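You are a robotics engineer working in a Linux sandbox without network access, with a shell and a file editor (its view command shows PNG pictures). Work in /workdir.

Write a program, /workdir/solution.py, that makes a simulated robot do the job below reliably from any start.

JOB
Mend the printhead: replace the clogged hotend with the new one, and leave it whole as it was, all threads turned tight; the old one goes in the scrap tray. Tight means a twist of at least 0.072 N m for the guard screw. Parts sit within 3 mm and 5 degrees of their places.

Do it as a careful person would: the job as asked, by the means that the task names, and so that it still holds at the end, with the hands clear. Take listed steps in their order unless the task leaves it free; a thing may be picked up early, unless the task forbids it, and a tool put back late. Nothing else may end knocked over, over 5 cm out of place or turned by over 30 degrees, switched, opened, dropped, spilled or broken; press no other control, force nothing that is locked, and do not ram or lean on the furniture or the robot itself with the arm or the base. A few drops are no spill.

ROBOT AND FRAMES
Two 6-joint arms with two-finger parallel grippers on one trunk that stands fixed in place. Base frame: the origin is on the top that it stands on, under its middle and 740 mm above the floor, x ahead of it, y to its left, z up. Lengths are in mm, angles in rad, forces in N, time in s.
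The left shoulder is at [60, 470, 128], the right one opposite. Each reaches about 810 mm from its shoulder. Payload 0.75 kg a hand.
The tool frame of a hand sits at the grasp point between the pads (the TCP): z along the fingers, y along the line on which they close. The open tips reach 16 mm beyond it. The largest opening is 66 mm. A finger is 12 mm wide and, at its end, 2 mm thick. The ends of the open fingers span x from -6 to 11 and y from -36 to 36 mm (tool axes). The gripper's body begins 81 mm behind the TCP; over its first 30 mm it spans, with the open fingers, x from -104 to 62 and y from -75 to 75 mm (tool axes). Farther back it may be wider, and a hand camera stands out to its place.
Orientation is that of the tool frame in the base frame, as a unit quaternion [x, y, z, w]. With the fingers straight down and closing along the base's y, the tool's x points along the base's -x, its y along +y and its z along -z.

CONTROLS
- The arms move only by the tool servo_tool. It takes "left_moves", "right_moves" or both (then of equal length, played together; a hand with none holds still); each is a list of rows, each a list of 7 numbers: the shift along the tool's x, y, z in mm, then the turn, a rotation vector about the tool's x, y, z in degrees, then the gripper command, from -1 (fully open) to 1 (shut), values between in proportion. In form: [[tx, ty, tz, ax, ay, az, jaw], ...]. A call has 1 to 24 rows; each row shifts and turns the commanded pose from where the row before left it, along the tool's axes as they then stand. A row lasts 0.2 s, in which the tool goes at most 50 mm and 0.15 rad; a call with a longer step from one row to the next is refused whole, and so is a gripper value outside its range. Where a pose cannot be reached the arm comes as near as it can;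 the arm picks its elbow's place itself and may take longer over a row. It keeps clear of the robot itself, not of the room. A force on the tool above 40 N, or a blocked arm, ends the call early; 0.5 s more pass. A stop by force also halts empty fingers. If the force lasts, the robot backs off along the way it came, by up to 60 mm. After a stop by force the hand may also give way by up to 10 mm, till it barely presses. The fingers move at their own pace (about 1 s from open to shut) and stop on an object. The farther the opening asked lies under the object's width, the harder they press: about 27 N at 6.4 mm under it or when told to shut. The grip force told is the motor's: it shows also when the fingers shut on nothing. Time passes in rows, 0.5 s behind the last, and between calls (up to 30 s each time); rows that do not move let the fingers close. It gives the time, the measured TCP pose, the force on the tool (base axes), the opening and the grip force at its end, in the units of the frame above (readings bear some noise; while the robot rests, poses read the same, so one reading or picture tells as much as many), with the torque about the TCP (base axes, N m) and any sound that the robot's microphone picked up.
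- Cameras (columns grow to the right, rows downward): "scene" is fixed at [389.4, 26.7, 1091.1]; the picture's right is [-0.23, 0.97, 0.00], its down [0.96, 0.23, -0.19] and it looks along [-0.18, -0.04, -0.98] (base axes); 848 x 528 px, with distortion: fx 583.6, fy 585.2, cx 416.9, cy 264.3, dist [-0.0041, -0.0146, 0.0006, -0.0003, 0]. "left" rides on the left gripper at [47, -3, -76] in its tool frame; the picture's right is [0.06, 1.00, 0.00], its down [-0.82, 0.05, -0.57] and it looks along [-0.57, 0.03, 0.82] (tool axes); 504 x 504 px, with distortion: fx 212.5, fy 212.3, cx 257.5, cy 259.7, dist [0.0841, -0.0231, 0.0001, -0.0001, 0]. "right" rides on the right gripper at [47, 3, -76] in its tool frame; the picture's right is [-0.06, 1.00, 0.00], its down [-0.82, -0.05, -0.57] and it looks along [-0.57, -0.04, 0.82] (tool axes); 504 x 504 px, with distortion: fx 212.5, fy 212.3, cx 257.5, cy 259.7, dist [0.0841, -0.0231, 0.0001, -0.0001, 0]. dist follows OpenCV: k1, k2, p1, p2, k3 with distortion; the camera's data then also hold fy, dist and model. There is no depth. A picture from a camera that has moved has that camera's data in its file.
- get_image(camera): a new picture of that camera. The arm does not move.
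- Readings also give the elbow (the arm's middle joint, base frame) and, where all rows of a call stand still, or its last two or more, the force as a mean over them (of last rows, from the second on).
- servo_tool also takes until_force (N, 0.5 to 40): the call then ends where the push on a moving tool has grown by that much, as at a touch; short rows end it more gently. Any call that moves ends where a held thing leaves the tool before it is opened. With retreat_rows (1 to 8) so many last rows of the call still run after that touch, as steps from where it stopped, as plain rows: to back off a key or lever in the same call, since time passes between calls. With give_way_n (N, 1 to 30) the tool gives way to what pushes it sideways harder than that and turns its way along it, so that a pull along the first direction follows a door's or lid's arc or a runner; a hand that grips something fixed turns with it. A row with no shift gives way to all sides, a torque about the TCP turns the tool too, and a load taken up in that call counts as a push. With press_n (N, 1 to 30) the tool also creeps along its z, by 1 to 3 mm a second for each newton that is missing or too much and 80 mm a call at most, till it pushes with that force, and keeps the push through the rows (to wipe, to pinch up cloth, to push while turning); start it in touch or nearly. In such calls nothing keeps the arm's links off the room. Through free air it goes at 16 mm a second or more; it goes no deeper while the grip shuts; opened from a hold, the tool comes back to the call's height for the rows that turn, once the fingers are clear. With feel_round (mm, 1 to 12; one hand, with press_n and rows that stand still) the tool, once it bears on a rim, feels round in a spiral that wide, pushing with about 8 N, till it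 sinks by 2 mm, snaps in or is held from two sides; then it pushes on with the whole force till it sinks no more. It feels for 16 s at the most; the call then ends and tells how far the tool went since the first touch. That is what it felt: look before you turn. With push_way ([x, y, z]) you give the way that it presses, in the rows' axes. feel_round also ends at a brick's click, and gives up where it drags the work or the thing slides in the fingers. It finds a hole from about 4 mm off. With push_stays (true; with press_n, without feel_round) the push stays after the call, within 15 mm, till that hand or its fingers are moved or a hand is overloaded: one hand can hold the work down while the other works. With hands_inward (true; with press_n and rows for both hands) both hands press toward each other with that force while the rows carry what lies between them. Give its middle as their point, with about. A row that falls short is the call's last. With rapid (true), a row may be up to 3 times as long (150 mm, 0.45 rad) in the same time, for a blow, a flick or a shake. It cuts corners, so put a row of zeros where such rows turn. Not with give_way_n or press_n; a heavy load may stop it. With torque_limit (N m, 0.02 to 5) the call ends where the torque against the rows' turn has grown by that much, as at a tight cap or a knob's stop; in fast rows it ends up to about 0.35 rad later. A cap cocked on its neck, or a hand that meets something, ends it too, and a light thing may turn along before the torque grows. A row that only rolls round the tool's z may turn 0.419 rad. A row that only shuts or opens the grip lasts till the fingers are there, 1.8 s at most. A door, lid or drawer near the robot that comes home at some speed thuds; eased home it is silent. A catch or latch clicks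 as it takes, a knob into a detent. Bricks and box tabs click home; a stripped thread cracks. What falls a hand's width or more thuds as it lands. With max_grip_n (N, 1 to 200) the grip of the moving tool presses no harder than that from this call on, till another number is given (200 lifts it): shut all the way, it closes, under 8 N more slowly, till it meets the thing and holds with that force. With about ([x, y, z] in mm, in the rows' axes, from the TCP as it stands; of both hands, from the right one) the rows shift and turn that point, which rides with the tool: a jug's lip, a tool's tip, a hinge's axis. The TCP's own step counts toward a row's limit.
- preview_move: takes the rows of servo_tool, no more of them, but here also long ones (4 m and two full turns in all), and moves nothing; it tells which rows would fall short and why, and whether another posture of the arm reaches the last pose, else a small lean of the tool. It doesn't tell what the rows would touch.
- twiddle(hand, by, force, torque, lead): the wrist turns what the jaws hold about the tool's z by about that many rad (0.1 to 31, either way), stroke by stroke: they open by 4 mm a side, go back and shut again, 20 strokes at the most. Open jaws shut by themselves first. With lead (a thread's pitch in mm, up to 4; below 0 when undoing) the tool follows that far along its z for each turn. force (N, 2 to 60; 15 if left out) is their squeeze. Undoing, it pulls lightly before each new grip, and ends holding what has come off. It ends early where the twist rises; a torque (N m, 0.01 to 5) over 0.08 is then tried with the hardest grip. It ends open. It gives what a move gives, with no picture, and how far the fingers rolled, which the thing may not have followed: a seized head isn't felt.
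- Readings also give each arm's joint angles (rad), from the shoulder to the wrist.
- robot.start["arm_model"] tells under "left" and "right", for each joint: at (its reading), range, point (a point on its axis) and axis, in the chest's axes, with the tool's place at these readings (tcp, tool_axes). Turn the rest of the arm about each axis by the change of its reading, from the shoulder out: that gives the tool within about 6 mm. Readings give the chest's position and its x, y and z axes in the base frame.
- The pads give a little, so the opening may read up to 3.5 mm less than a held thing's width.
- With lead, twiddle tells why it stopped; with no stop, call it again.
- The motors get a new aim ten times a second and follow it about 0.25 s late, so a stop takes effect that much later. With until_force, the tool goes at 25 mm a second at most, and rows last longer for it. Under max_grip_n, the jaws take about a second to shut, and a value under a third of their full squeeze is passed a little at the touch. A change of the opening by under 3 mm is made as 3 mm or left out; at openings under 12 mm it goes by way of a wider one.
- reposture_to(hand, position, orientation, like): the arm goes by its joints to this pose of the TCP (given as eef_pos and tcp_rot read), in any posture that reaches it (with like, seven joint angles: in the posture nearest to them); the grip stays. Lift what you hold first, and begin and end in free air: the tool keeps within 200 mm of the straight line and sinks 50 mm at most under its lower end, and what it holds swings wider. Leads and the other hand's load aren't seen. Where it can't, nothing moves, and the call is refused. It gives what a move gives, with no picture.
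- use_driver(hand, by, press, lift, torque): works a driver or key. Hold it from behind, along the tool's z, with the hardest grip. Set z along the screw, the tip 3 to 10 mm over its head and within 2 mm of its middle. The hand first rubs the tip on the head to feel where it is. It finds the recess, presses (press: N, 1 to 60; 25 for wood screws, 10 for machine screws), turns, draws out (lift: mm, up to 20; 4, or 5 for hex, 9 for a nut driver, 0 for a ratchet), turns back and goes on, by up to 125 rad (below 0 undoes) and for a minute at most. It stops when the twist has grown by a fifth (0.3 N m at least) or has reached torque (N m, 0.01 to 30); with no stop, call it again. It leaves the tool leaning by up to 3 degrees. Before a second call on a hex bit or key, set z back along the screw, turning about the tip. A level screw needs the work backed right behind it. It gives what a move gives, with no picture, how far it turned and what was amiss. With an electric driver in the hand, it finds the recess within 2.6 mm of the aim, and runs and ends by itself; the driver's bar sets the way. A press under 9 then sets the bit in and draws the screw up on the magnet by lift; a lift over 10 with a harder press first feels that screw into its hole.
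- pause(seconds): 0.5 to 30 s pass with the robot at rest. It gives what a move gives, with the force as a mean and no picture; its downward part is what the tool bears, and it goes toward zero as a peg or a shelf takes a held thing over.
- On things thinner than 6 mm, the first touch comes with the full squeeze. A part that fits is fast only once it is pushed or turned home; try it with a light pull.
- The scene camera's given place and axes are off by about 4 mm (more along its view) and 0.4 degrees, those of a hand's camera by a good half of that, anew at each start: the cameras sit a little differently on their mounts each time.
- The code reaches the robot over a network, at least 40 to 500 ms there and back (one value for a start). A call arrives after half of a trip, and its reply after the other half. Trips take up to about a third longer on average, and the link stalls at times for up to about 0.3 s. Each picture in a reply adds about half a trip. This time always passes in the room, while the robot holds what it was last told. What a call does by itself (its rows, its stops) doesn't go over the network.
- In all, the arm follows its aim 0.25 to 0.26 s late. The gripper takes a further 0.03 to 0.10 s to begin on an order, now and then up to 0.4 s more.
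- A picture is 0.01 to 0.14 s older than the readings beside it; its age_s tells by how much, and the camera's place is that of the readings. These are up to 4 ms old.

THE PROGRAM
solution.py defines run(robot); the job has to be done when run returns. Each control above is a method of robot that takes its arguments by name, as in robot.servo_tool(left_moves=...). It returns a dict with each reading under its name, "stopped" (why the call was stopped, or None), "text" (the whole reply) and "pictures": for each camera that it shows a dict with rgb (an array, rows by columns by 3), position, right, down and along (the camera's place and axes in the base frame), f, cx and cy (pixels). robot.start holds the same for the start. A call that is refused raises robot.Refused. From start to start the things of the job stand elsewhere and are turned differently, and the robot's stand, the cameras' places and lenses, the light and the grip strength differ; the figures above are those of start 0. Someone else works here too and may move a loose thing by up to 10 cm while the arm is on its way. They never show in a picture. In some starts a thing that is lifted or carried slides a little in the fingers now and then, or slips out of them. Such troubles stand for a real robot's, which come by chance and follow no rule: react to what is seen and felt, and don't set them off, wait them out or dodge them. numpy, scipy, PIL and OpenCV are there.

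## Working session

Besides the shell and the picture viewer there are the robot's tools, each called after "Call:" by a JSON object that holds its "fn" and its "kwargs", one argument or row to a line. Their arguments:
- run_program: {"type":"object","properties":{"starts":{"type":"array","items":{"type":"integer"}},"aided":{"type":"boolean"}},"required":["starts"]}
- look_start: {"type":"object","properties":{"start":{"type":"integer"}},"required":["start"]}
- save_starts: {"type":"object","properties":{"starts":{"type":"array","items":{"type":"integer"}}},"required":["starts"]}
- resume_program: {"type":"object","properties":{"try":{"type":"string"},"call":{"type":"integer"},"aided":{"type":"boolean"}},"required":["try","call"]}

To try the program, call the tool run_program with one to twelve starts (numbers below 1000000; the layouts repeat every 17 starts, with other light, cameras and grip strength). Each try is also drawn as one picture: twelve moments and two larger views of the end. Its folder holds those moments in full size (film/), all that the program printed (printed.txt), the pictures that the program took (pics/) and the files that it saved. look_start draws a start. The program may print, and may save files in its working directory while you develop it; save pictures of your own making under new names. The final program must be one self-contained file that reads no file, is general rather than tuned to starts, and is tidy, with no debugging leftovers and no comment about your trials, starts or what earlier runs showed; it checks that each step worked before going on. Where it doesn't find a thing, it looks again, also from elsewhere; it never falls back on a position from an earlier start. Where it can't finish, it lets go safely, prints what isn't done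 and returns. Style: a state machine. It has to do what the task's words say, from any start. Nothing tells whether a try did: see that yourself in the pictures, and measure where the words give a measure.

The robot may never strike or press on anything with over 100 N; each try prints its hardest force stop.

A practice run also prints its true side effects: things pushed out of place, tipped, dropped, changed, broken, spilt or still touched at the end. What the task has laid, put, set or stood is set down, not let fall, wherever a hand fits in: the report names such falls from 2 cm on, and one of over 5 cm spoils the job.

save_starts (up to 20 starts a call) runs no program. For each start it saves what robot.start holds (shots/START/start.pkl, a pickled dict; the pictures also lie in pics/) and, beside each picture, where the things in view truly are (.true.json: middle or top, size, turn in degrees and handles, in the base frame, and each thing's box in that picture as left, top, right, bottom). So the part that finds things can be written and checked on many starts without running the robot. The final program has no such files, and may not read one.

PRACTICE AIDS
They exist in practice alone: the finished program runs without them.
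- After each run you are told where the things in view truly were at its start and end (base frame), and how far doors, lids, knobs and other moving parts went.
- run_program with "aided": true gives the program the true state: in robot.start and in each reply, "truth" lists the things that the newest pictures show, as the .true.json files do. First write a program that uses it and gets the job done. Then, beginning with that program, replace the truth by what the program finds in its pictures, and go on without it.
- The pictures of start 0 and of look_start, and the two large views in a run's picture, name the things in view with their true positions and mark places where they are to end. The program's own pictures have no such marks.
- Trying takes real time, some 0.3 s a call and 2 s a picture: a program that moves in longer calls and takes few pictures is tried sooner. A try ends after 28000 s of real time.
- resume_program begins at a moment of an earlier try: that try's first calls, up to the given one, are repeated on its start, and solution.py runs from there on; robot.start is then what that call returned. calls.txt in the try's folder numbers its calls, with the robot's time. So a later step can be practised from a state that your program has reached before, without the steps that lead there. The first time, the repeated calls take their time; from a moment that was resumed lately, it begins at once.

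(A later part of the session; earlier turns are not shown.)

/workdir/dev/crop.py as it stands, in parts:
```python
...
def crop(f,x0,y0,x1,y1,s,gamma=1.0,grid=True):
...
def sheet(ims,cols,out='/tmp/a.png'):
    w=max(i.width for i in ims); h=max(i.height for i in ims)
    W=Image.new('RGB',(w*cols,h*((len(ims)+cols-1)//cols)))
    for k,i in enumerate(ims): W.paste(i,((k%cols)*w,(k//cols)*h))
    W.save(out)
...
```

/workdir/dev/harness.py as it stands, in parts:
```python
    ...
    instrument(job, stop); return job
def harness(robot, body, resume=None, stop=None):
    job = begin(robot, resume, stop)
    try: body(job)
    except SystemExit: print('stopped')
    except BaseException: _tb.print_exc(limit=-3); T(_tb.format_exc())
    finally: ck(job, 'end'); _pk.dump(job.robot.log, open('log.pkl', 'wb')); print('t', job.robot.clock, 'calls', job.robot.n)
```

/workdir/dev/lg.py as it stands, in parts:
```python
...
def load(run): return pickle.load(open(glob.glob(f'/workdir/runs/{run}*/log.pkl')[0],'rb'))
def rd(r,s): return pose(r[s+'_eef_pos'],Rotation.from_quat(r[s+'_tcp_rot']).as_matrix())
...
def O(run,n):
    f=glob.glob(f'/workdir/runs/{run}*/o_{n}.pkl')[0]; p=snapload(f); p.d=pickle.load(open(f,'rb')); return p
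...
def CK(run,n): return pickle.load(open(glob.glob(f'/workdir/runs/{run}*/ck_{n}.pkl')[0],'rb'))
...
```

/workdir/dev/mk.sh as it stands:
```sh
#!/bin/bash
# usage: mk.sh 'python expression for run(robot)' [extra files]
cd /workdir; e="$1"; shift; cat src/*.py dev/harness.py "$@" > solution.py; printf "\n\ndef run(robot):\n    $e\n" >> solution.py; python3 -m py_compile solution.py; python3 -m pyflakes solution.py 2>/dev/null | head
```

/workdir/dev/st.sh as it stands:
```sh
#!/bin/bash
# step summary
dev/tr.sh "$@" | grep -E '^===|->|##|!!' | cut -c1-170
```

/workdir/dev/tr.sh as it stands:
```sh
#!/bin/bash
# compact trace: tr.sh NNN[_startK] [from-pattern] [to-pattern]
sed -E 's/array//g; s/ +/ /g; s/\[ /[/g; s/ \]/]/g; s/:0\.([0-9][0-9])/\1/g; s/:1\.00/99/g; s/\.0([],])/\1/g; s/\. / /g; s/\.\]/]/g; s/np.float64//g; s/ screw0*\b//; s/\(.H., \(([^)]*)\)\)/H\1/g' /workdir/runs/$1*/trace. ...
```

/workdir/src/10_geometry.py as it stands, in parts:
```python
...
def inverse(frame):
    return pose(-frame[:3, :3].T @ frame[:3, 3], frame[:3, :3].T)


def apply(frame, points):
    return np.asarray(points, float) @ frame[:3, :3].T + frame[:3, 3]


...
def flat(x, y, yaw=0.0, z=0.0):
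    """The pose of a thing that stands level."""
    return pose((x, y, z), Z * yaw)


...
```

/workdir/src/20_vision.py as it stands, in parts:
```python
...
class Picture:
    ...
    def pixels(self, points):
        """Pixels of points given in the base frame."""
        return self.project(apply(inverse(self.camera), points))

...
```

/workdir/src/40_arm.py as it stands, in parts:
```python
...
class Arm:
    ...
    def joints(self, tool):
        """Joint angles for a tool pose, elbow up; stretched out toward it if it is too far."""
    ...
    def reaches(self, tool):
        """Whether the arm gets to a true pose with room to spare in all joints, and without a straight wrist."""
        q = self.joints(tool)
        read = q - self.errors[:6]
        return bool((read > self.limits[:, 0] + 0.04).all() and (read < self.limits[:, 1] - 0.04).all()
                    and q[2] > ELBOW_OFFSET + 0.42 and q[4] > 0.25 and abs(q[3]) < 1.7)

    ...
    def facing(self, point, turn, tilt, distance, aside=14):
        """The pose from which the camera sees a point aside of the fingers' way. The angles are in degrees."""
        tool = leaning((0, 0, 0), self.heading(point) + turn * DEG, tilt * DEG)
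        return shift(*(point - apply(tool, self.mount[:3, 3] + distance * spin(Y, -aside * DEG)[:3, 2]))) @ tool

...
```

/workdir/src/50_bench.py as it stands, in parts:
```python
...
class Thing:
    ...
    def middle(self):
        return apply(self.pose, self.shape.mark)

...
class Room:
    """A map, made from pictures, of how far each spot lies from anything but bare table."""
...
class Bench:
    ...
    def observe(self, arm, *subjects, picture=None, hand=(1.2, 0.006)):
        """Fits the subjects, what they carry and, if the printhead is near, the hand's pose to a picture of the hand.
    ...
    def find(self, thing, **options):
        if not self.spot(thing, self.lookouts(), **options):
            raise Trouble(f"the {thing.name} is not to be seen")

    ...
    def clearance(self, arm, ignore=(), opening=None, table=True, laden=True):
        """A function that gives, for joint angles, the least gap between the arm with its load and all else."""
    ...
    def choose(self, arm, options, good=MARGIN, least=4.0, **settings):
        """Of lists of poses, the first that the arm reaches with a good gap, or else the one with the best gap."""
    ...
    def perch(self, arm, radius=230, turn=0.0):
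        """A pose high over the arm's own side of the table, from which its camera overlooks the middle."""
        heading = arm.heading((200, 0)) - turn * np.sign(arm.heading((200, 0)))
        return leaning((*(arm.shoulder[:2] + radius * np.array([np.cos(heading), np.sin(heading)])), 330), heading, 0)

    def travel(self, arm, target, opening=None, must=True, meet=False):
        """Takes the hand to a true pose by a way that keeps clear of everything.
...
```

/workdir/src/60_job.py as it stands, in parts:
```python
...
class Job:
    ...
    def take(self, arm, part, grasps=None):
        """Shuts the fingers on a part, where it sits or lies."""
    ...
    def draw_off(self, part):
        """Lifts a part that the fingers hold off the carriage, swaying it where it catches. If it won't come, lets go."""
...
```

Call:
{"fn": "run_program", "kwargs": {
  "starts": [11,4,5,1],
  "aided": true
}}

```text
start 11: the program ran to its end; ended at 1301 s after 842 calls; force stops 0; side effects: none; picture: runs/067_start11/film.png
truly, at the start (base frame, mm): new hotend middle [158.0, -55.0, 11.0], turned 68.0 degrees; neck clamp middle [131.0, 70.0, 35.0], turned -90.0 degrees; fan duct middle [112.0, 70.0, 29.0], turned -90.0 degrees; small fan middle [109.0, 70.0, 49.0], turned -90.0 degrees; fan guard middle [112.0, 70.0, 53.0], turned -90.0 degrees; guard screw middle [131.0, 100.0, 54.0], turned -90.0 degrees; guard screw middle [131.0, 40.0, 54.0], turned -90.0 degrees; clogged hotend middle [106.0, 70.0, 23.0], turned -90.0 degrees; scrap tray top [81.0, -241.0, 4.0], turned -46.0 degrees; leaflet middle [439.0, 102.0, 133.0], turned -83.0 degrees; cross screwdriver middle [248.0, -239.0, 101.0], turned -101.0 degrees; electric cross screwdriver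 middle [233.0, -321.0, 159.0], turned -101.0 degrees; tool block middle [240.0, -280.0, 35.0], turned -101.0 degrees; printhead carriage middle [138.0, 70.0, 30.0], turned -90.0 degrees; scrap tray middle [81.0, -241.0, 13.0], turned -46.0 degrees; screw block middle [-2.0, 240.0, 7.0], turned -90.0 degrees
truly, at the end (base frame, mm): new hotend middle [106.0, 69.0, 23.0], turned -90.0 degrees; neck clamp middle [131.0, 69.0, 35.0], turned -90.0 degrees; fan duct middle [112.0, 69.0, 29.0], turned -89.0 degrees; small fan middle [109.0, 69.0, 49.0], turned -90.0 degrees; fan guard middle [112.0, 69.0, 53.0], turned -90.0 degrees; guard screw middle [131.0, 100.0, 54.0], turned -168.0 degrees; guard screw middle [127.0, -46.0, 4.0], turned 11.0 degrees; clogged hotend middle [80.0, -236.0, 15.0], turned -46.0 degrees; scrap tray top [81.0, -240.0, 4.0], turned -46.0 degrees; electric cross screwdriver middle [229.0, -324.0, 159.0], turned -131.0 degrees; cross screwdriver middle [248.0, -240.0, 101.0], turned -101.0 degrees; way bar (green end pushed in: it drives in; red: o middle [234.0, -326.0, 109.0], slid to -5.0 (shut -5.0, open 5.0); tool block middle [240.0, -280.0, 35.0], turned -101.0 degrees; scrap tray middle [81.0, -240.0, 13.0], turned -46.0 degrees; screw block middle [-2.0, 240.0, 7.0], turned -90.0 degrees; printhead carriage middle [138.0, 70.0, 30.0], turned -90.0 degrees
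truly, parts that move: way bar (green end pushed in: it drives in; red: o slides from -5 (shut) to 5 (open) mm: -5 at the start, -5 to 5 on the way, -5 at the end; electric cross screwdriver shaft turns from 0 (shut) to 360 (open) degrees: -0 at the start, -0 to 11484 on the way, 9248.9 at the end
Trouble: the fan duct has slipped from the fingers
Trouble: a screw has not found its post
Trouble: the left guard screw is not to be seen
Trouble: a screw has not found its post
Trouble: the right guard screw is not to be seen
Trouble: the right guard screw is not to be seen
Trouble: the right guard screw is not to be seen
Trouble: the right guard screw is not to be seen
Trouble: the right guard screw is not to be seen
Trouble: the right guard screw is not tight yet
Not done: tighten, finish
t 1301.1 calls 842

start 4: the program ran to its end; ended at 485 s after 324 calls; force stops 14, the hardest at 47 N; side effects: ph guard is still touched; picture: runs/067_start4/film.png
truly, at the start (base frame, mm): new hotend middle [107.0, 31.0, 11.0], turned 20.0 degrees; neck clamp middle [81.0, 170.0, 35.0], turned -90.0 degrees; fan duct middle [62.0, 170.0, 29.0], turned -90.0 degrees; small fan middle [59.0, 170.0, 49.0], turned -90.0 degrees; fan guard middle [62.0, 170.0, 53.0], turned -90.0 degrees; guard screw middle [81.0, 200.0, 54.0], turned -90.0 degrees; guard screw middle [81.0, 140.0, 54.0], turned -90.0 degrees; clogged hotend middle [56.0, 170.0, 23.0], turned -90.0 degrees; scrap tray top [34.0, -134.0, 4.0], turned -15.0 degrees; leaflet middle [298.0, 226.0, 133.0], turned -85.0 degrees; printhead carriage middle [88.0, 170.0, 30.0], turned -90.0 degrees; electric cross screwdriver middle [195.0, -162.0, 159.0], turned -92.0 degrees; way bar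 (green end pushed in: it drives in; red: o middle [200.0, -162.0, 108.0], slid to -5.0 (shut -5.0, open 5.0); screw block middle [-52.0, 340.0, 7.0], turned -90.0 degrees; electric cross screwdriver shaft middle [195.0, -162.0, 55.0], turned to -0.0 degrees (shut 0.0, open 360.0); tool block middle [196.0, -120.0, 35.0], turned -92.0 degrees
truly, at the end (base frame, mm): 
truly, parts that move: way bar (green end pushed in: it drives in; red: o slides from -5 (shut) to 5 (open) mm: -5 at the start, -5 to -5 on the way, -5 at the end; electric cross screwdriver shaft turns from 0 (shut) to 360 (open) degrees: -0 at the start, -0 to 9577.3 on the way, 9577.3 at the end
l passed its limit at 40 N (the readings are from after the stop); the commanded pose is now the measured one
Trouble: stopped in row 7 (left hand): the force on the tool passed its limit at 40 N (the readings are from after the stop); the commanded pose is now the measured one
Trouble: stopped in row 3 (left hand): the force on the tool passed its limit at 40 N (the readings are from after the stop); the commanded pose is now the measured one
Trouble: stopped in row 3 (left hand): the force on the tool passed its limit at 40 N (the readings are from after the stop); the commanded pose is now the measured one
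Trouble: stopped in row 3 (left hand): the force on the tool passed its limit at 40 N (the readings are from after the stop); the commanded pose is now the measured one
Trouble: stopped in row 9 (left hand): the force on the tool passed its limit at 40 N (the readings are from after the stop); the commanded pose is now the measured one
Trouble: stopped in row 3 (left hand): the force on the tool passed its limit at 40 N (the readings are from after the stop); the commanded pose is now the measured one
Trouble: stopped in row 2 (left hand): the force on the tool passed its limit at 40 N (the readings are from after the stop); the commanded pose is now the measured one
Trouble: stopped in row 2 (left hand): the force on the tool passed its limit at 40 N (the readings are from after the stop); the commanded pose is now the measured one
Trouble: something is in the way under the fan guard
Trouble: stopped in row 4 (left hand): the force on the tool passed its limit at 46 N (the readings are from after the stop); the commanded pose is now the measured one
Trouble: stopped in row 3 (left hand): the force on the tool passed its limit at 40 N (the readings are from after the stop); the commanded pose is now the measured one
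Trouble: stopped in row 3 (left hand): the force on the tool passed its limit at 41 N (the readings are from after the stop); the commanded pose is now the measured one
Trouble: stopped in row 3 (left hand): the force on the tool passed its limit at 47 N (the readings are from after the stop); the commanded pose is now the measured one
Trouble: stopped in row 3 (left hand): the force on the tool passed its limit at 40 N (the readings are from after the stop); the commanded pose is now the measured one
Not done: guard_off, duct_off, clamp_off, old_out, scrap, fetch_new, new_in, clamp_on, duct_on, guard_on, tighten, finish
t 484.7 calls 324

start 5: the program ran to its end; ended at 1323 s after 777 calls; force stops 0; side effects: none; picture: runs/067_start5/film.png
truly, at the start (base frame, mm): new hotend middle [142.0, -125.0, 11.0], turned 83.0 degrees; fan duct middle [162.0, 70.0, 29.0], turned -90.0 degrees; small fan middle [159.0, 70.0, 49.0], turned -90.0 degrees; fan guard middle [162.0, 70.0, 53.0], turned -90.0 degrees; guard screw middle [181.0, 100.0, 54.0], turned -90.0 degrees; guard screw middle [181.0, 40.0, 54.0], turned -90.0 degrees; clogged hotend middle [156.0, 70.0, 23.0], turned -90.0 degrees; scrap tray top [68.0, -275.0, 4.0], turned -90.0 degrees; electric cross screwdriver middle [338.0, -288.0, 159.0], turned -12.0 degrees; cross screwdriver middle [286.0, -221.0, 101.0], turned -53.0 degrees; way bar (green end pushed in: it drives in; red: o middle [338.0, -284.0, 108.0], slid to -5.0 (shut -5.0, open 5.0); leaflet middle [491.0, 71.0, 133.0], turned -92.0 degrees; tool block middle [311.0, -256.0, 35.0], turned -53.0 degrees; printhead carriage middle [188.0, 70.0, 30.0], turned -90.0 degrees; scrap tray middle [68.0, -275.0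, 13.0], turned -90.0 degrees; screw block middle [48.0, 240.0, 7.0], turned -90.0 degrees
truly, at the end (base frame, mm): new hotend middle [157.0, 69.0, 23.0], turned -88.0 degrees; fan duct middle [162.0, 69.0, 29.0], turned -90.0 degrees; small fan middle [158.0, 69.0, 49.0], turned -90.0 degrees; fan guard middle [163.0, 69.0, 55.0], turned -90.0 degrees; guard screw middle [181.0, 100.0, 54.0], turned 34.0 degrees; guard screw middle [181.0, 40.0, 54.0], turned 124.0 degrees; clogged hotend middle [72.0, -276.0, 15.0], turned 1.0 degrees; scrap tray top [68.0, -274.0, 4.0], turned -90.0 degrees; cross screwdriver middle [283.0, -223.0, 101.0], turned -53.0 degrees; electric cross screwdriver middle [334.0, -294.0, 159.0], turned -12.0 degrees; way bar (green end pushed in: it drives in; red: o middle [336.0, -288.0, 109.0], slid to -5.0 (shut -5.0, open 5.0); scrap tray middle [68.0, -274.0, 13.0], turned -90.0 degrees; screw block middle [48.0, 240.0, 7.0], turned -90.0 degrees; tool block middle [310.0, -257.0, 35.0], turned -53.0 degrees; electric cross screwdriver shaft middle [335.0, -292.0, 55.0], turned to 8951.2 degrees (shut 0.0, open 360.0); printhead carriage middle [188.0, 70.0, 30.0], turned -90.0 degrees
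truly, parts that move: way bar (green end pushed in: it drives in; red: o slides from -5 (shut) to 5 (open) mm: -5 at the start, -5 to 5 on the way, -5 at the end; electric cross screwdriver shaft turns from 0 (shut) to 360 (open) degrees: -0 at the start, -0 to 13149.2 on the way, 8951.2 at the end
Trouble: a screw has not found its post
Trouble: the left guard screw does not turn tight
Trouble: the driver's bar did not switch
Trouble: the fan guard does not sit right
Done: the new hotend is in, the guard screws are tight, and the clogged hotend lies in the scrap tray.
t 1322.7 calls 777

start 1: the program ran to its end; ended at 875 s after 644 calls; force stops 0; side effects: none; picture: runs/067_start1/film.png
truly, at the start (base frame, mm): new hotend middle [149.0, -201.0, 11.0], turned -4.0 degrees; fan duct middle [112.0, 120.0, 29.0], turned -90.0 degrees; small fan middle [109.0, 120.0, 49.0], turned -90.0 degrees; fan guard middle [112.0, 120.0, 53.0], turned -90.0 degrees; guard screw middle [131.0, 150.0, 54.0], turned -90.0 degrees; clogged hotend middle [106.0, 120.0, 23.0], turned -90.0 degrees; scrap tray top [18.0, -225.0, 4.0], turned -90.0 degrees; cross screwdriver middle [296.0, -169.0, 101.0], turned -103.0 degrees; electric cross screwdriver middle [277.0, -250.0, 159.0], turned -103.0 degrees; leaflet middle [435.0, 142.0, 133.0], turned -81.0 degrees; way bar (green end pushed in: it drives in; red: o middle [282.0, -252.0, 108.0], slid to -5.0 (shut -5.0, open 5.0); tool block middle [286.0, -209.0, 35.0], turned -103.0 degrees; electric cross screwdriver shaft middle [277.0, -251.0, 55.0], turned to -0.0 degrees (shut 0.0, open 360.0); printhead carriage middle [138.0, 120.0, 30.0], turned -90.0 degrees; scrap tray middle [18.0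, -225.0, 13.0], turned -90.0 degrees; screw block middle [-2.0, 290.0, 7.0], turned -90.0 degrees
truly, at the end (base frame, mm): new hotend middle [106.0, 119.0, 23.0], turned -90.0 degrees; neck clamp middle [131.0, 119.0, 35.0], turned -90.0 degrees; fan duct middle [188.0, 229.0, 20.0], turned -131.0 degrees; small fan middle [284.0, 227.0, 5.0], turned -78.0 degrees; fan guard middle [82.0, 252.0, 3.0], turned -90.0 degrees; guard screw middle [101.0, 281.0, 7.0], turned 109.0 degrees; guard screw middle [101.0, 222.0, 7.0], turned -32.0 degrees; clogged hotend middle [12.0, -226.0, 15.0], turned 0.0 degrees; scrap tray top [18.0, -224.0, 4.0], turned -90.0 degrees; electric cross screwdriver middle [277.0, -248.0, 159.0], turned -103.0 degrees; way bar (green end pushed in: it drives in; red: o middle [282.0, -250.0, 109.0], slid to -5.0 (shut -5.0, open 5.0); cross screwdriver middle [296.0, -169.0, 101.0], turned -103.0 degrees; electric cross screwdriver shaft middle [277.0, -250.0, 55.0], turned to 10495.2 degrees (shut 0.0, open 360.0); tool block middle [286.0, -209.0, 35.0], turned -103.0 degrees; printhead carriage middle [138.0, 120.0, 30.0], turned -90.0 degrees; scrap tray middle [18.0, -224.0, 13.0], turned -90.0 degrees
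truly, parts that move: way bar (green end pushed in: it drives in; red: o slides from -5 (shut) to 5 (open) mm: -5 at the start, -5 to -5 on the way, -5 at the end; electric cross screwdriver shaft turns from 0 (shut) to 360 (open) degrees: -0 at the start, -0 to 10495.2 on the way, 10495.2 at the end
Trouble: the right guard screw does not turn loose
Trouble: the new hotend is not where it was
Trouble: the new hotend is not where it was
Trouble: the new hotend is gone from under the hand
Trouble: the neck clamp does not sit right
Trouble: stopped in row 9 (left hand): the held thing left the tool; the commanded pose is now the measured one
Trouble: stopped in row 5 (left hand): the held thing left the tool; the commanded pose is now the measured one
Trouble: the fan duct is not where it was
Trouble: the fan duct is not where it was
Trouble: the fan duct is not where it was
Trouble: the fan duct is not where it was
Trouble: the fan duct is not where it was
Not done: duct_on, guard_on, tighten, finish
t 874.8 calls 644
```

```bash
cd /workdir; dev/st.sh 067_start11 | sed -n '1,200p' | grep -v "set_bit\|draw_bit" | cut -c1-150 | head -60
```

```text
=== survey call 0 t=0
=== calibrate call 8 t=12
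=== unscrew call 33 t=56
=== take_driver call 33 t=56
 -> run_driver True bit 4.9
 -> run_driver True bit 4.9
=== stow_driver call 157 t=231
 -> [((4.4), 'loose'), ((5.9), 'loose')] [([131, 99, 58], -101, 0), ([131, 40, 58], -15, 0)]
=== guard_off call 176 t=257
 -> draw_off True [([131, 99, 72], -104, 1), ([132, 39, 72], -16, 1)]
=== duct_off call 204 t=292
[228] ## Trouble: the fan duct has slipped from the fingers
=== recover call 228 t=340
=== duct_off call 237 t=348
 -> draw_off True
=== clamp_off call 264 t=390
 -> draw_off True
=== old_out call 289 t=422
 -> draw_off True
=== scrap call 316 t=457
=== fetch_new call 339 t=489
=== new_in call 341 t=492
 -> lower 6.470664297560532
 -> lower 6.500602343777025
 -> lower 1.505279188495912
=== clamp_on call 396 t=554
[419] !! None stopped in row 2 (left hand): it sank and bears again, or is held from two sides; the commanded pose is now the measured one
 -> lower 0.1981080427319455
=== duct_on call 425 t=602
[444] !! None stopped in row 2 (left hand): it sank and bears again, or is held from two sides; the commanded pose is now the measured one
 -> lower 0.6042520086025007
=== guard_on call 450 t=635
 -> lower 0.4187104225205118 [([131, 101, 58], -119, 0), ([131, 40, 58], -18, 0)]
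 -> [((4.8), 'loose'), ((6.3), 'loose')] [([131, 101, 58], -119, 0), ([131, 40, 58], -18, 0)]
[480] ## Trouble: a has not found its post
=== recover call 480 t=700
=== guard_on call 489 t=709
 -> draw_off True [([131, 99, 72], -118, 0), ([131, 39, 72], -18, 0)]
 -> lower 0.3151938167992867 [([134, 100, 58], -123, 28), ([131, 40, 58], 9, 0)]
[522] ## Trouble: the left guard is not to be seen
=== recover call 522 t=776
=== guard_on call 531 t=785
 -> draw_off True [([133, 100, 74], -126, 0), ([131, 40, 73], 17, 0)]
 -> lower 2.2172980824513644 [([131, 101, 58], -114, 2), ([127, 35, 54], 32, 5)]
 -> lower -0.1067173608865204 [([130, 100, 59], -55, 3), ([125, 36, 54], 31, 1)]
 -> [((6.7), 'loose'), ((3.0), 'loose')] [([130, 100, 58], -55, 0), ([125, 36, 53], 31, 4)]
[578] ## Trouble: a has not found its post
=== recover call 578 t=900
=== guard_on call 587 t=909
 -> draw_off True [([129, 99, 73], -39, 0), ([124, 34, 73], 32, 2)]
 -> lower 0.10802668814399397 [([131, 100, 58], -37, 0), ([125, 34, 53], 28, 3)]
 -> [((4.4), 'loose'), ((3.1), 'loose')] [([131, 100, 58], -37, 0), ([125, 34, 53], 29, 4)]
=== tighten call 623 t=979
=== take_driver call 623 t=979
[649] !! click None
[674] !! click None
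 -> run_driver True bit -6.7
[676] -> lifted [-0.3 0.4 0 1.9 0.8 0.2] est[137.5 70.3 30] true[138 70 30] y-89.6/-90.0 t2.1/0
[678] -> lifted [-0.4 0.4 0 1.8 1 0.2] est[137.5 70.3 30] true[138 70 30] y-89.6/-90.0 t2.1/0
[739] !! click None
```

```bash
cd /workdir && cat >> dev/lg.py <<'E'
def gh(run,side,a,b,*names):
    for n,k,kw,r in load(run):
        if a<=n<=b and side+'_moves' in kw:
            T=r.get('truth',[]); c=[t['centre'] for t in T if t['name']=='printhead carriage']; c=np.array(c[0])*(1,1,0) if c else 0
            print(n,f"{r['clock']:.0f}",len(kw[side+'_moves']),'F' if 'feel_round' in kw else '',apply(rd(r,side),(3.8,0,16)).round(1),r[side+'_opening'],np.round(r[side+'_contact_force']).astype(int),r.get('heard') or '',(r['stopped'] or '')[28:48],*[' '.join(map(str,(*(t['centre']-c).astype(int),'y%d'%t['yaw'],'t%d|'%t['tilt']))) for t in T if 'centre' in t and 'tilt' in t and any(m in t['name'] for m in names)], r['text'][r['text'].find('felt'):][:0] if 'text' in r else '')
E
python3 - <<'E'
import sys; sys.path.insert(0,'dev')
from lg import *
for a,b in ((462,478),(505,520),(548,575)): gh('067_start11','left',a,b,'guard'); print()
E
```

```text
463 651 2  [107.8  69.3  63.4] 51.0 [ 1 -1  4]   -29 1 66 y-91 t0| -10 30 66 y-108 t0| -9 -30 66 y-18 t0| 
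465 652 4  [109.8  67.5  59.4] 51.0 [ 0 -2  4]   -27 -1 62 y-90 t0| -9 28 62 y-107 t0| -7 -32 62 y-17 t0| 
466 654 4  [109.4  67.7  60.7] 51.0 [ 0 -2  4]   -27 -1 63 y-90 t0| -9 28 63 y-107 t0| -7 -32 63 y-17 t0| 
467 655 4  [109.5  68.9  60.5] 51.0 [-1 -2  2]   -27 0 63 y-90 t0| -9 29 63 y-107 t0| -7 -31 63 y-17 t0| 
468 657 4  [110.3  67.3  61.6] 51.0 [-1 -1  3]   -26 -1 64 y-90 t0| -8 28 64 y-107 t0| -6 -32 64 y-17 t0| 
469 658 2  [110.5  67.9  55.3] 51.0 [ 0 -2  3]   -26 -1 58 y-90 t0| -7 30 58 y-107 t0| -7 -30 58 y-18 t0| 
470 675 2 F [110.4  69.1  52.2] 51.0 [0 2 6]   -26 0 56 y-89 t4| -7 30 58 y-111 t1| -7 -30 58 y-18 t0| 
472 692 2 F [110.1  70.1  49.7] 51.0 [  3 -17   7]   -27 1 54 y-90 t1| -7 31 58 y-119 t0| -7 -30 58 y-18 t0| 
474 694 1  [110.   70.4  49.8] 51.0 [  2 -16   7]   -27 2 54 y-90 t1| -7 31 58 y-119 t0| -7 -30 58 y-18 t0| 
475 696 2  [110.   70.2  49.8] 66.0 [ 0 -4  1]   -27 1 54 y-91 t0| -7 31 58 y-119 t0| -7 -30 58 y-18 t0| 
476 697 4  [108.   80.2  85.8] 66.0 [ 0  0 -6]   -27 1 54 y-91 t0| -7 31 58 y-119 t0| -7 -30 58 y-18 t0| 

505 727 2  [108.2  68.5  63.3] 51.0 [ 0 -1  3]   -29 0 66 y-90 t0| -11 30 66 y-117 t0| -9 -30 66 y-17 t0| 
507 729 4  [108.5  67.3  60.7] 51.0 [-1 -2  4]   -28 -1 63 y-90 t0| -10 29 64 y-117 t0| -9 -31 63 y-17 t0| 
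508 730 4  [111.9  68.5  59.9] 51.0 [ 0 -2  4]   -25 0 62 y-90 t1| -7 30 63 y-117 t1| -6 -30 63 y-17 t1| 
509 732 4  [109.7  68.1  61. ] 51.0 [ 0 -2  3]   -27 0 63 y-90 t0| -9 30 64 y-117 t0| -8 -30 64 y-17 t0| 
510 733 4  [110.3  67.3  60.9] 51.0 [-1 -1  4]   -26 -1 63 y-90 t0| -8 29 64 y-117 t0| -7 -31 63 y-17 t0| 
511 734 2  [110.5  67.1  56. ] 51.0 [ 0 -2  4]   -26 -1 59 y-90 t0| -8 29 60 y-116 t12| -7 -31 61 y-15 t20| 
512 752 2 F [108.8  67.6  51.4] 51.0 [ 1  6 11]   -28 0 55 y-88 t3| -11 31 59 y-126 t21| -9 -28 58 y11 t34| 
514 769 2 F [111.5  68.1  50.4] 51.3 [-3 10  8]   -25 1 54 y-92 t1| -4 30 58 y-123 t28| -7 -30 58 y9 t0| 
516 770 1  [111.8  66.3  50.4] 51.3 [-4 19  4]   -25 -1 54 y-91 t1| -4 29 58 y-123 t26| -7 -30 58 y9 t0| 
517 772 2  [117.5  60.9  50.8] 66.0 [-1  9  1]   -25 -1 54 y-90 t0| -4 30 58 y-121 t27| -7 -30 58 y9 t0| 
518 773 4  [121.4  51.6  96.2] 66.0 [ 0  1 -5]   -24 -1 54 y-90 t0| -4 30 58 y-121 t27| -7 -30 58 y9 t0| 

548 806 1  [109.4  66.8  78.2] 51.0 [ 2  1 -6]   -27 -2 81 y-89 t1| -8 29 81 y-125 t1| -9 -31 81 y18 t1| 
550 808 2  [109.6  67.   64.1] 51.0 [ 0 -2  4]   -27 -2 67 y-89 t1| -8 29 67 y-125 t1| -9 -31 67 y18 t1| 
552 810 4  [110.4  66.2  60.1] 51.0 [ 0 -3  4]   -26 -3 63 y-89 t0| -7 28 63 y-125 t0| -8 -32 63 y18 t0| 
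553 811 4  [111.9  66.8  59.6] 51.0 [ 0 -2  4]   -25 -2 62 y-89 t1| -6 29 63 y-125 t1| -7 -31 63 y18 t1| 
554 812 4  [111.4  68.3  59.8] 51.0 [-1 -2  4]   -25 0 63 y-89 t0| -6 31 63 y-125 t0| -7 -29 63 y18 t0| 
555 814 4  [110.9  67.   60.3] 51.0 [ 0 -2  3]   -26 -2 63 y-90 t0| -7 29 64 y-125 t0| -8 -31 63 y18 t0| 
556 815 2  [112.8  67.4  55.1] 51.0 [ 1 -2  5]   -24 -1 58 y-88 t1| -7 30 58 y-128 t0| -4 -30 60 y20 t25| 
557 832 2 F [110.5  67.1  54.2] 51.0 [ 2 -8  7]   -26 -2 57 y-89 t0| -7 30 58 y-128 t0| -7 -32 60 y21 t27| 
559 849 2 F [110.   68.7  52.1] 51.0 [ 1 -9  8]   -27 0 56 y-89 t4| -7 31 58 y-114 t2| -11 -35 54 y32 t5| 
561 851 3  [106.9  72.   64. ] 51.0 [  2 -12   0]   -30 4 68 y-90 t0| -10 33 68 y-87 t0| -14 -31 68 y31 t2| 
563 853 4  [108.   68.6  57.2] 51.0 [ 0 -2  4]   -29 0 61 y-90 t1| -9 29 62 y-87 t1| -14 -35 60 y31 t2| 
564 854 4  [107.4  68.3  59. ] 51.0 [ 1 -2  4]   -29 0 63 y-90 t1| -9 29 63 y-87 t1| -14 -35 62 y31 t2| 
565 856 4  [107.5  67.2  59.1] 51.0 [ 0 -2  4]   -29 -1 63 y-90 t1| -9 28 64 y-87 t1| -14 -36 62 y31 t2| 
566 857 4  [109.1  68.5  58.7] 51.0 [ 0 -1  3]   -28 0 62 y-90 t1| -7 29 63 y-87 t1| -12 -35 62 y31 t2| 
567 858 2  [109.4  68.3  54. ] 51.0 [-1 -3  4]   -27 0 57 y-90 t0| -7 30 58 y-87 t0| -12 -35 57 y31 t2| 
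568 875 2 F [109.4  67.7  51.4] 51.0 [ 0 -8  8]   -28 -1 56 y-90 t4| -7 30 59 y-55 t0| -13 -35 53 y31 t6| 
570 892 2 F [108.7  69.4  49. ] 51.0 [  3 -11   6]   -28 1 54 y-90 t1| -8 30 59 y-55 t3| -13 -34 54 y31 t1| 
572 894 1  [108.7  69.4  49. ] 51.0 [ 4 -7  6]   -28 1 54 y-91 t1| -8 30 58 y-55 t0| -13 -34 54 y31 t1| 
573 896 2  [109.1  69.3  49.2] 66.0 [ 1 -1  1]   -27 1 54 y-90 t0| -8 30 58 y-55 t0| -13 -34 53 y31 t4| 
574 897 4  [98.3 70.8 93.9] 66.0 [ 1  1 -5]   -27 1 54 y-90 t0| -8 30 58 y-55 t0| -13 -34 53 y31 t4| 
```

```bash
cd /workdir && dev/tr.sh 067_start11 "=== guard_on" | grep -A3 "inspect" | cut -c1-120 | head -12; python3 - <<'E'
import sys; sys.path.insert(0,'dev')
from lg import *
ims=[]
for run,n in (('067_start11',480),('067_start11',471),('067_start11',513),('067_start11',558)):
    p=O(run,n); c=p.pixels(apply(p.d['placed']['fan guard'],np.array([[-20,0,52.]])))[0].astype(int); r=85 if n==480 else 125
    ims.append(crop(p.rgb.astype('uint8'),c[0]-r,c[1]-r,c[0]+r,c[1]+r,4 if n==480 else 3))
sheet(ims,2)
E
```

```text
[478] t=697 > inspect_screws
[480] obs l [-0.3 -0 0.7 -0.1 0.1 -0.2] print84 carri53 hoten00 clamp38 duct86 fan62 guard81
 -> [((4.8), 'loose'), ((6.3), 'loose')] [([131, 101, 58], -119, 0), ([131, 40, 58], -18, 0)]
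[480] ## Trouble: a has not found its post
--
[520] t=773 > inspect_screws
[522] obs l [0.9 -0.5 0.1 -0.1 -0.3 0.3] print83 carri64 hoten00 clamp27 duct53 fan56 guard80
[522] ## Trouble: the left guard is not to be seen
=== recover call 522 t=776
--
[576] t=897 > inspect_screws
[578] obs l [-0.6 -0 0.8 -0.1 0.2 -0.1] print90 carri42 hoten00 clamp38 duct86 fan69 guard81
```

View /tmp/a.png

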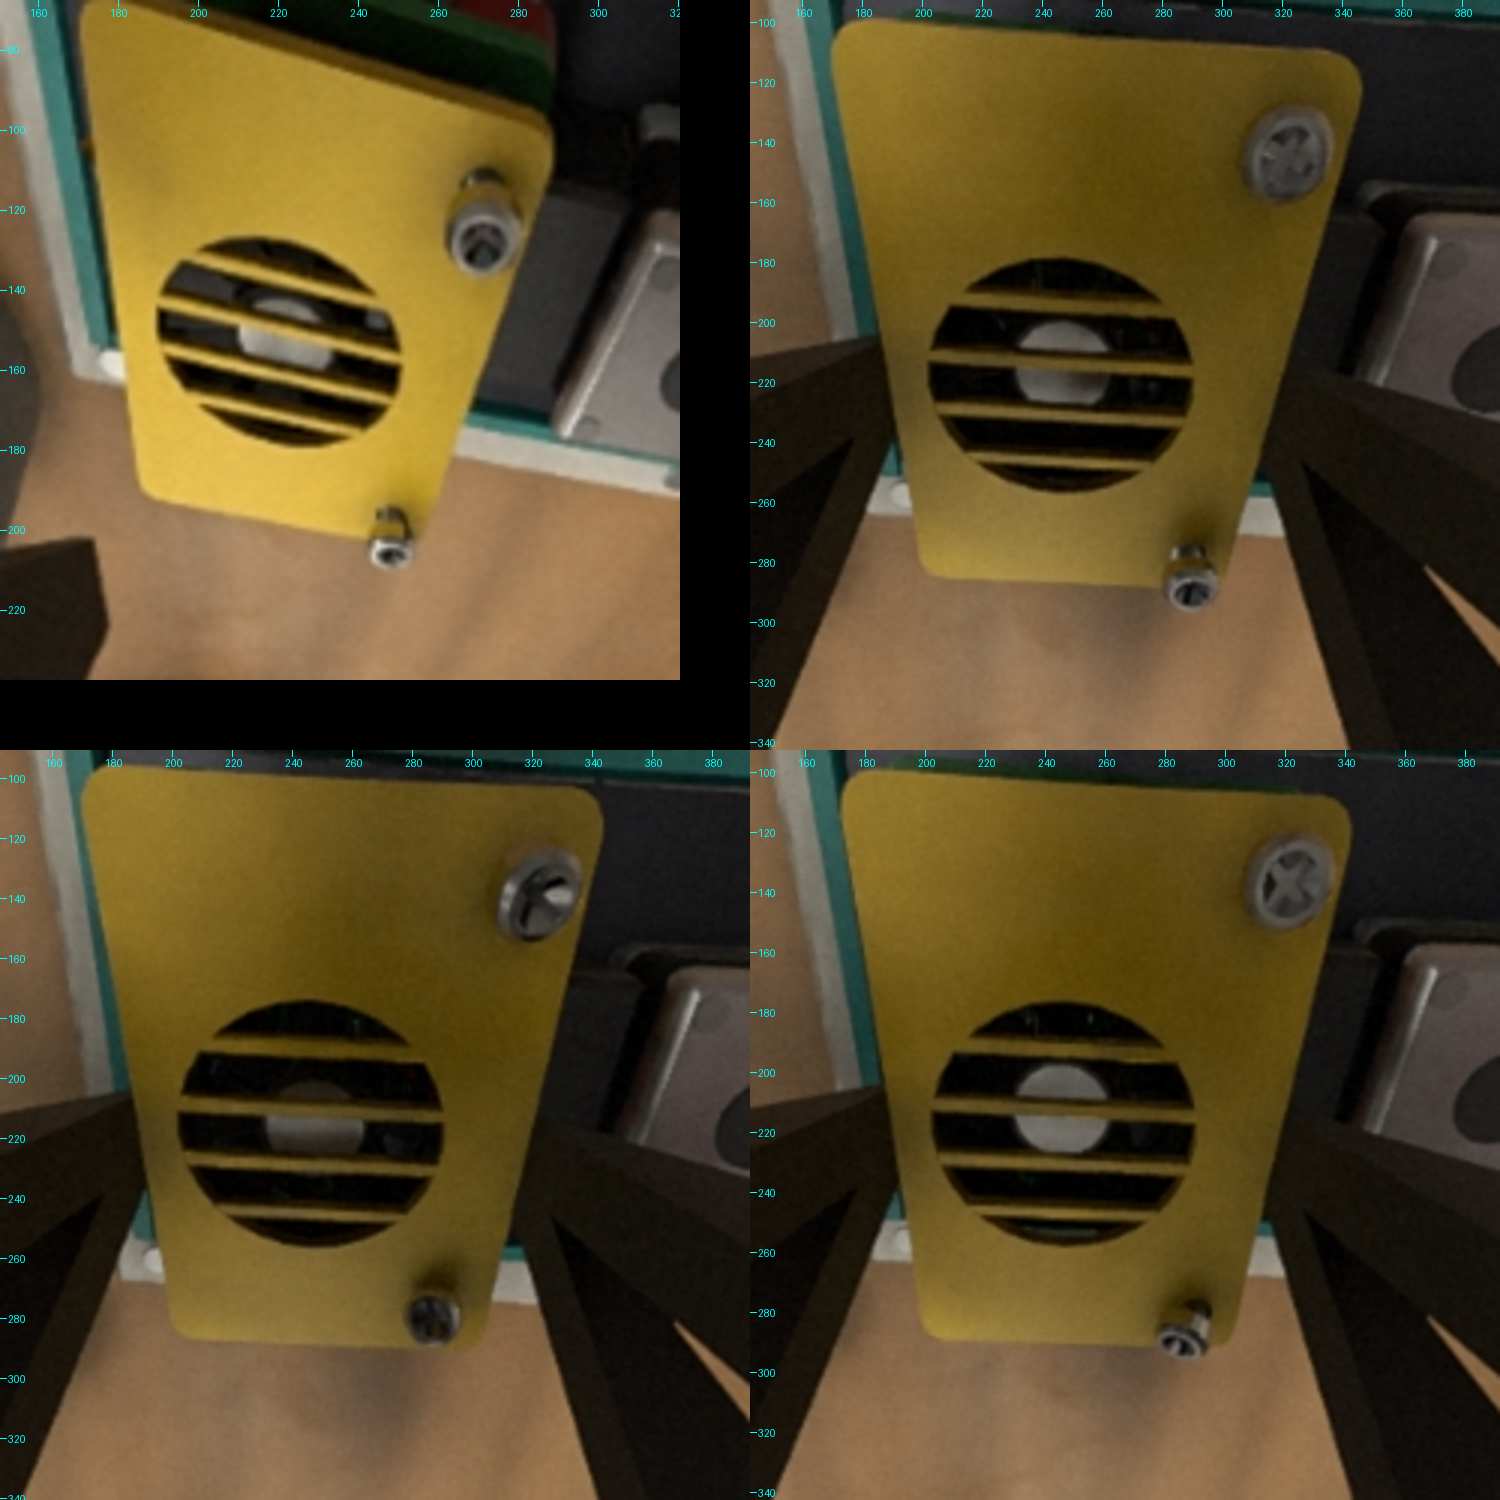

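```bash
cd /workdir && cat > dev/e40.py <<'E'
def body(j):
    b, near, far, g = j.bench, j.near, j.far, j.guard
    j.take(near, g); j.draw_off(g)
    for k, yaw in enumerate((0, 60)):
        b.travel(near, flat(150, 90, yaw * DEG, 190) @ inverse(g.place), meet=True)
        for turn, tilt in ((0, 95), (25, 80)):
            v = far.facing(apply(g.pose, (-20, 0, 52)), turn, tilt, 135, 22)
            if b.travel(far, v, meet=True, must=False): b.observe(far, g)
        b.travel(far, b.perch(far), meet=True)
E
dev/mk.sh "harness(robot, body, resume=('067_start11',176))" dev/e40.py
```

```text
(no output)
```

Call:
{"fn": "resume_program", "kwargs": {
  "try": "067_start11",
  "call": 176,
  "aided": true
}}

```text
start 11: the program ran to its end; ended at 284 s after 19 calls; force stops 0; side effects: ph guard is still touched; picture: runs/068_start11/film.png
truly, at the start (base frame, mm): new hotend middle [158.0, -55.0, 11.0], turned 68.0 degrees; neck clamp middle [131.0, 70.0, 35.0], turned -90.0 degrees; fan duct middle [112.0, 70.0, 29.0], turned -90.0 degrees; small fan middle [109.0, 70.0, 49.0], turned -90.0 degrees; fan guard middle [112.0, 70.0, 53.0], turned -90.0 degrees; guard screw middle [131.0, 100.0, 54.0], turned -90.0 degrees; guard screw middle [131.0, 40.0, 54.0], turned -90.0 degrees; clogged hotend middle [106.0, 70.0, 23.0], turned -90.0 degrees; scrap tray top [81.0, -241.0, 4.0], turned -46.0 degrees; leaflet middle [439.0, 102.0, 133.0], turned -83.0 degrees; cross screwdriver middle [248.0, -239.0, 101.0], turned -101.0 degrees; electric cross screwdriver middle [233.0, -321.0, 159.0], turned -101.0 degrees; tool block middle [240.0, -280.0, 35.0], turned -101.0 degrees; printhead carriage middle [138.0, 70.0, 30.0], turned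 -90.0 degrees; scrap tray middle [81.0, -241.0, 13.0], turned -46.0 degrees; screw block middle [-2.0, 240.0, 7.0], turned -90.0 degrees
truly, at the end (base frame, mm): new hotend middle [158.0, -55.0, 11.0], turned 68.0 degrees; neck clamp middle [131.0, 70.0, 35.0], turned -90.0 degrees; fan duct middle [112.0, 70.0, 29.0], turned -90.0 degrees; small fan middle [110.0, 70.0, 49.0], turned -90.0 degrees; fan guard middle [138.0, 65.0, 245.0], turned -30.0 degrees; guard screw middle [122.0, 95.0, 245.0], turned -48.0 degrees; guard screw middle [174.0, 65.0, 245.0], turned 44.0 degrees; clogged hotend middle [106.0, 70.0, 23.0], turned -90.0 degrees; scrap tray top [81.0, -241.0, 4.0], turned -46.0 degrees; electric cross screwdriver middle [233.0, -324.0, 159.0], turned -116.0 degrees; printhead carriage middle [138.0, 70.0, 30.0], turned -90.0 degrees; cross screwdriver middle [248.0, -239.0, 101.0], turned -101.0 degrees; way bar (green end pushed in: it drives in; red: o middle [237.0, -325.0, 108.0], slid to -5.0 (shut -5.0, open 5.0); electric cross screwdriver shaft middle [232.0, -322.0, 55.0], turned to 11316.1 degrees (shut 0.0, open 360.0); tool block middle [240.0, -280.0, 35.0], turned -101.0 degrees; scrap tray middle [81.0, -241.0, 13.0], turned -46.0 degrees
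truly, parts that move: way bar (green end pushed in: it drives in; red: o slides from -5 (shut) to 5 (open) mm: -5 at the start, -5 to -5 on the way, -5 at the end; electric cross screwdriver shaft turns from 0 (shut) to 360 (open) degrees: 11316.1 at the start, 11316.1 to 11316.1 on the way, 11316.1 at the end
t 284.1 calls 195
```

```bash
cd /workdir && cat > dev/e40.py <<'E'
def body(j):
    b, near, far, g = j.bench, j.near, j.far, j.guard
    j.take(near, g); j.draw_off(g)
    for k, yaw in enumerate((0, 60)):
        b.travel(near, flat(150, 90, yaw * DEG, 230) @ inverse(g.place), meet=True)
        vs = b.choose(far, ([far.facing(apply(g.pose, (-20, 0, 52)), turn, tilt, d, 15)] for tilt in (130, 120, 110, 100) for d in (135, 170) for turn in (0, 20, -20, 40, -40)), 12)
        T(vs)
        if vs and b.travel(far, vs[0], meet=True, must=False): b.observe(far, g)
        b.travel(far, b.perch(far), meet=True)
E
dev/mk.sh "harness(robot, body, resume=('067_start11',176))" dev/e40.py; sed -i 's/^def harness(robot, body, resume=None, stop=None):/def harness(robot, body, resume=None, stop=None):/' dev/harness.py
```

```text
(no output)
```

Call:
{"fn": "resume_program", "kwargs": {
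  "try": "067_start11",
  "call": 176,
  "aided": true
}}

```text
start 11: the program ran to its end; ended at 284 s after 19 calls; force stops 0; side effects: ph guard is still touched; picture: runs/069_start11/film.png
truly, at the start (base frame, mm): new hotend middle [158.0, -55.0, 11.0], turned 68.0 degrees; neck clamp middle [131.0, 70.0, 35.0], turned -90.0 degrees; fan duct middle [112.0, 70.0, 29.0], turned -90.0 degrees; small fan middle [109.0, 70.0, 49.0], turned -90.0 degrees; fan guard middle [112.0, 70.0, 53.0], turned -90.0 degrees; guard screw middle [131.0, 100.0, 54.0], turned -90.0 degrees; guard screw middle [131.0, 40.0, 54.0], turned -90.0 degrees; clogged hotend middle [106.0, 70.0, 23.0], turned -90.0 degrees; scrap tray top [81.0, -241.0, 4.0], turned -46.0 degrees; leaflet middle [439.0, 102.0, 133.0], turned -83.0 degrees; cross screwdriver middle [248.0, -239.0, 101.0], turned -101.0 degrees; electric cross screwdriver middle [233.0, -321.0, 159.0], turned -101.0 degrees; tool block middle [240.0, -280.0, 35.0], turned -101.0 degrees; printhead carriage middle [138.0, 70.0, 30.0], turned -90.0 degrees; scrap tray middle [81.0, -241.0, 13.0], turned -46.0 degrees; screw block middle [-2.0, 240.0, 7.0], turned -90.0 degrees
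truly, at the end (base frame, mm): new hotend middle [158.0, -55.0, 11.0], turned 68.0 degrees; neck clamp middle [131.0, 70.0, 35.0], turned -90.0 degrees; fan duct middle [112.0, 70.0, 29.0], turned -90.0 degrees; small fan middle [109.0, 70.0, 49.0], turned -90.0 degrees; fan guard middle [138.0, 68.0, 287.0], turned -31.0 degrees; guard screw middle [122.0, 99.0, 287.0], turned -42.0 degrees; guard screw middle [174.0, 68.0, 287.0], turned 41.0 degrees; clogged hotend middle [106.0, 70.0, 23.0], turned -90.0 degrees; scrap tray top [81.0, -241.0, 4.0], turned -46.0 degrees; electric cross screwdriver middle [233.0, -324.0, 159.0], turned -116.0 degrees; cross screwdriver middle [248.0, -239.0, 101.0], turned -101.0 degrees; way bar (green end pushed in: it drives in; red: o middle [237.0, -325.0, 108.0], slid to -5.0 (shut -5.0, open 5.0); printhead carriage middle [138.0, 70.0, 30.0], turned -90.0 degrees; electric cross screwdriver shaft middle [232.0, -322.0, 55.0], turned to 11316.1 degrees (shut 0.0, open 360.0); tool block middle [240.0, -280.0, 35.0], turned -101.0 degrees; scrap tray middle [81.0, -241.0, 13.0], turned -46.0 degrees
truly, parts that move: way bar (green end pushed in: it drives in; red: o slides from -5 (shut) to 5 (open) mm: -5 at the start, -5 to -5 on the way, -5 at the end; electric cross screwdriver shaft turns from 0 (shut) to 360 (open) degrees: 11316.1 at the start, 11316.1 to 11316.1 on the way, 11316.1 at the end
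t 283.8 calls 195
```

```bash
cd /workdir && dev/tr.sh 069 | grep "obs r" | cut -c1-150; python3 - <<'E'
import sys,re; sys.path.insert(0,'dev')
from lg import *
ims=[]
for f in sorted(glob.glob('runs/069*/o_*.pkl')):
    p=O('069',int(re.findall(r'o_(\d+)',f)[0]))
    if p.d['side']=='right':
        c=p.pixels(apply(p.d['placed']['fan guard'],np.array([[-26,0,52.]])))[0].astype(int); r=85
        ims.append(crop(p.rgb.astype('uint8'),c[0]-r,c[1]-r,c[0]+r,c[1]+r,4))
print(len(ims)); sheet(ims,2)
E
```

```text
0Traceback (most recent call last):
  File "<stdin>", line 9, in <module>
  File "/workdir/dev/crop.py", line 14, in sheet
    w=max(i.width for i in ims); h=max(i.height for i in ims)
ValueError: max() iterable argument is empty
```

```bash
cd /workdir && cat >> dev/lg.py <<'E'
def JOB(run,n):
    folder=glob.glob(f'/workdir/runs/{run}*')[0]
    class R:
        start=pickle.load(open(folder+'/start.pkl','rb')); Refused=KeyError
    job=Job(R); d=CK(run,n); arms={a.side:a for a in job.arms}; th={t.name:t for t in job.bench.all}
    for a,v in zip(job.arms,d['arms']): a.__dict__.update(v)
    job.near=arms[d['near']]; job.far=job.near.other
    for k,v in d['things'].items():
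        t=th[k]; t.place,t.doubt=v['place'],v['doubt']; t.on=v['on'] and (arms if v['on'][0]=='arm' else th)[v['on'][1]]
    job.room=Room.__new__(Room); job.room.map=d['room']; return job
E
python3 - <<'E'
import sys,re; sys.path.insert(0,'dev')
from lg import *
j=JOB('069',195); far=j.far; g=j.guard; gap=j.bench.clearance(far)
for tilt in (130,110,95,85,75):
  for d in (135,220):
    for turn in (0,30):
        v=far.facing(apply(g.pose,(-20,0,52)),turn,tilt,d,15); q=far.joints(v); print(tilt,d,turn,q,far.reaches(v),round(gap(q)),(v@far.mount)[2,3].round(), g.middle[2].round())
E
```

```text
130 135 0 [ 1.42  0.43  2.11  3.14  1.67 -3.14] False 22 174.0 290.0
130 135 30 [ 1.16  0.52  1.93  2.56  1.72 -2.67] False 20 174.0 290.0
130 220 0 [ 1.42  0.58  2.27  3.13  1.98 -3.14] False -1 105.0 290.0
130 220 30 [ 1.06  0.65  2.04  2.45  1.95 -2.77] False -9 105.0 290.0
110 135 0 [ 1.42  0.12  2.23  3.13  1.13 -3.13] False 11 207.0 290.0
110 135 30 [ 1.08  0.26  2.02  2.31  1.33 -2.5 ] False 14 207.0 290.0
110 220 0 [ 1.41  0.11  2.52  3.13  1.41 -3.14] False 80 159.0 290.0
110 220 30 [ 0.91  0.29  2.21  2.2   1.56 -2.6 ] False -33 159.0 290.0
95 135 0 [ 1.41 -0.06  2.19  3.13  0.65 -3.13] False 8 239.0 290.0
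95 135 30 [ 1.05  0.12  1.97  2.03  1.05 -2.24] False 10 239.0 290.0
95 220 0 [ 1.41 -0.24  2.51  3.12  0.78 -3.13] False 81 209.0 290.0
95 220 30 [ 0.85  0.05  2.18  1.94  1.26 -2.3 ] False 12 209.0 290.0
85 135 0 [ 1.41 -0.13  2.1   3.11  0.31 -3.11] False 6 261.0 290.0
85 135 30 [ 1.06  0.06  1.88  1.75  0.91 -1.97] False 5 261.0 290.0
85 220 0 [ 1.41 -0.39  2.39  3.1   0.35 -3.11] False 79 247.0 290.0
85 220 30 [ 0.85 -0.06  2.08  1.7   1.11 -2.03] False 69 247.0 290.0
75 135 0 [ 1.42 -0.14  1.96  0.66  0.01 -0.66] False 3 285.0 290.0
75 135 30 [ 1.08  0.04  1.76  1.42  0.85 -1.64] True 0 285.0 290.0
75 220 0 [ 1.41 -0.43  2.22  0.31  0.04 -0.32] False 70 285.0 290.0
75 220 30 [ 0.87 -0.12  1.94  1.41  1.04 -1.71] True 77 285.0 290.0
```

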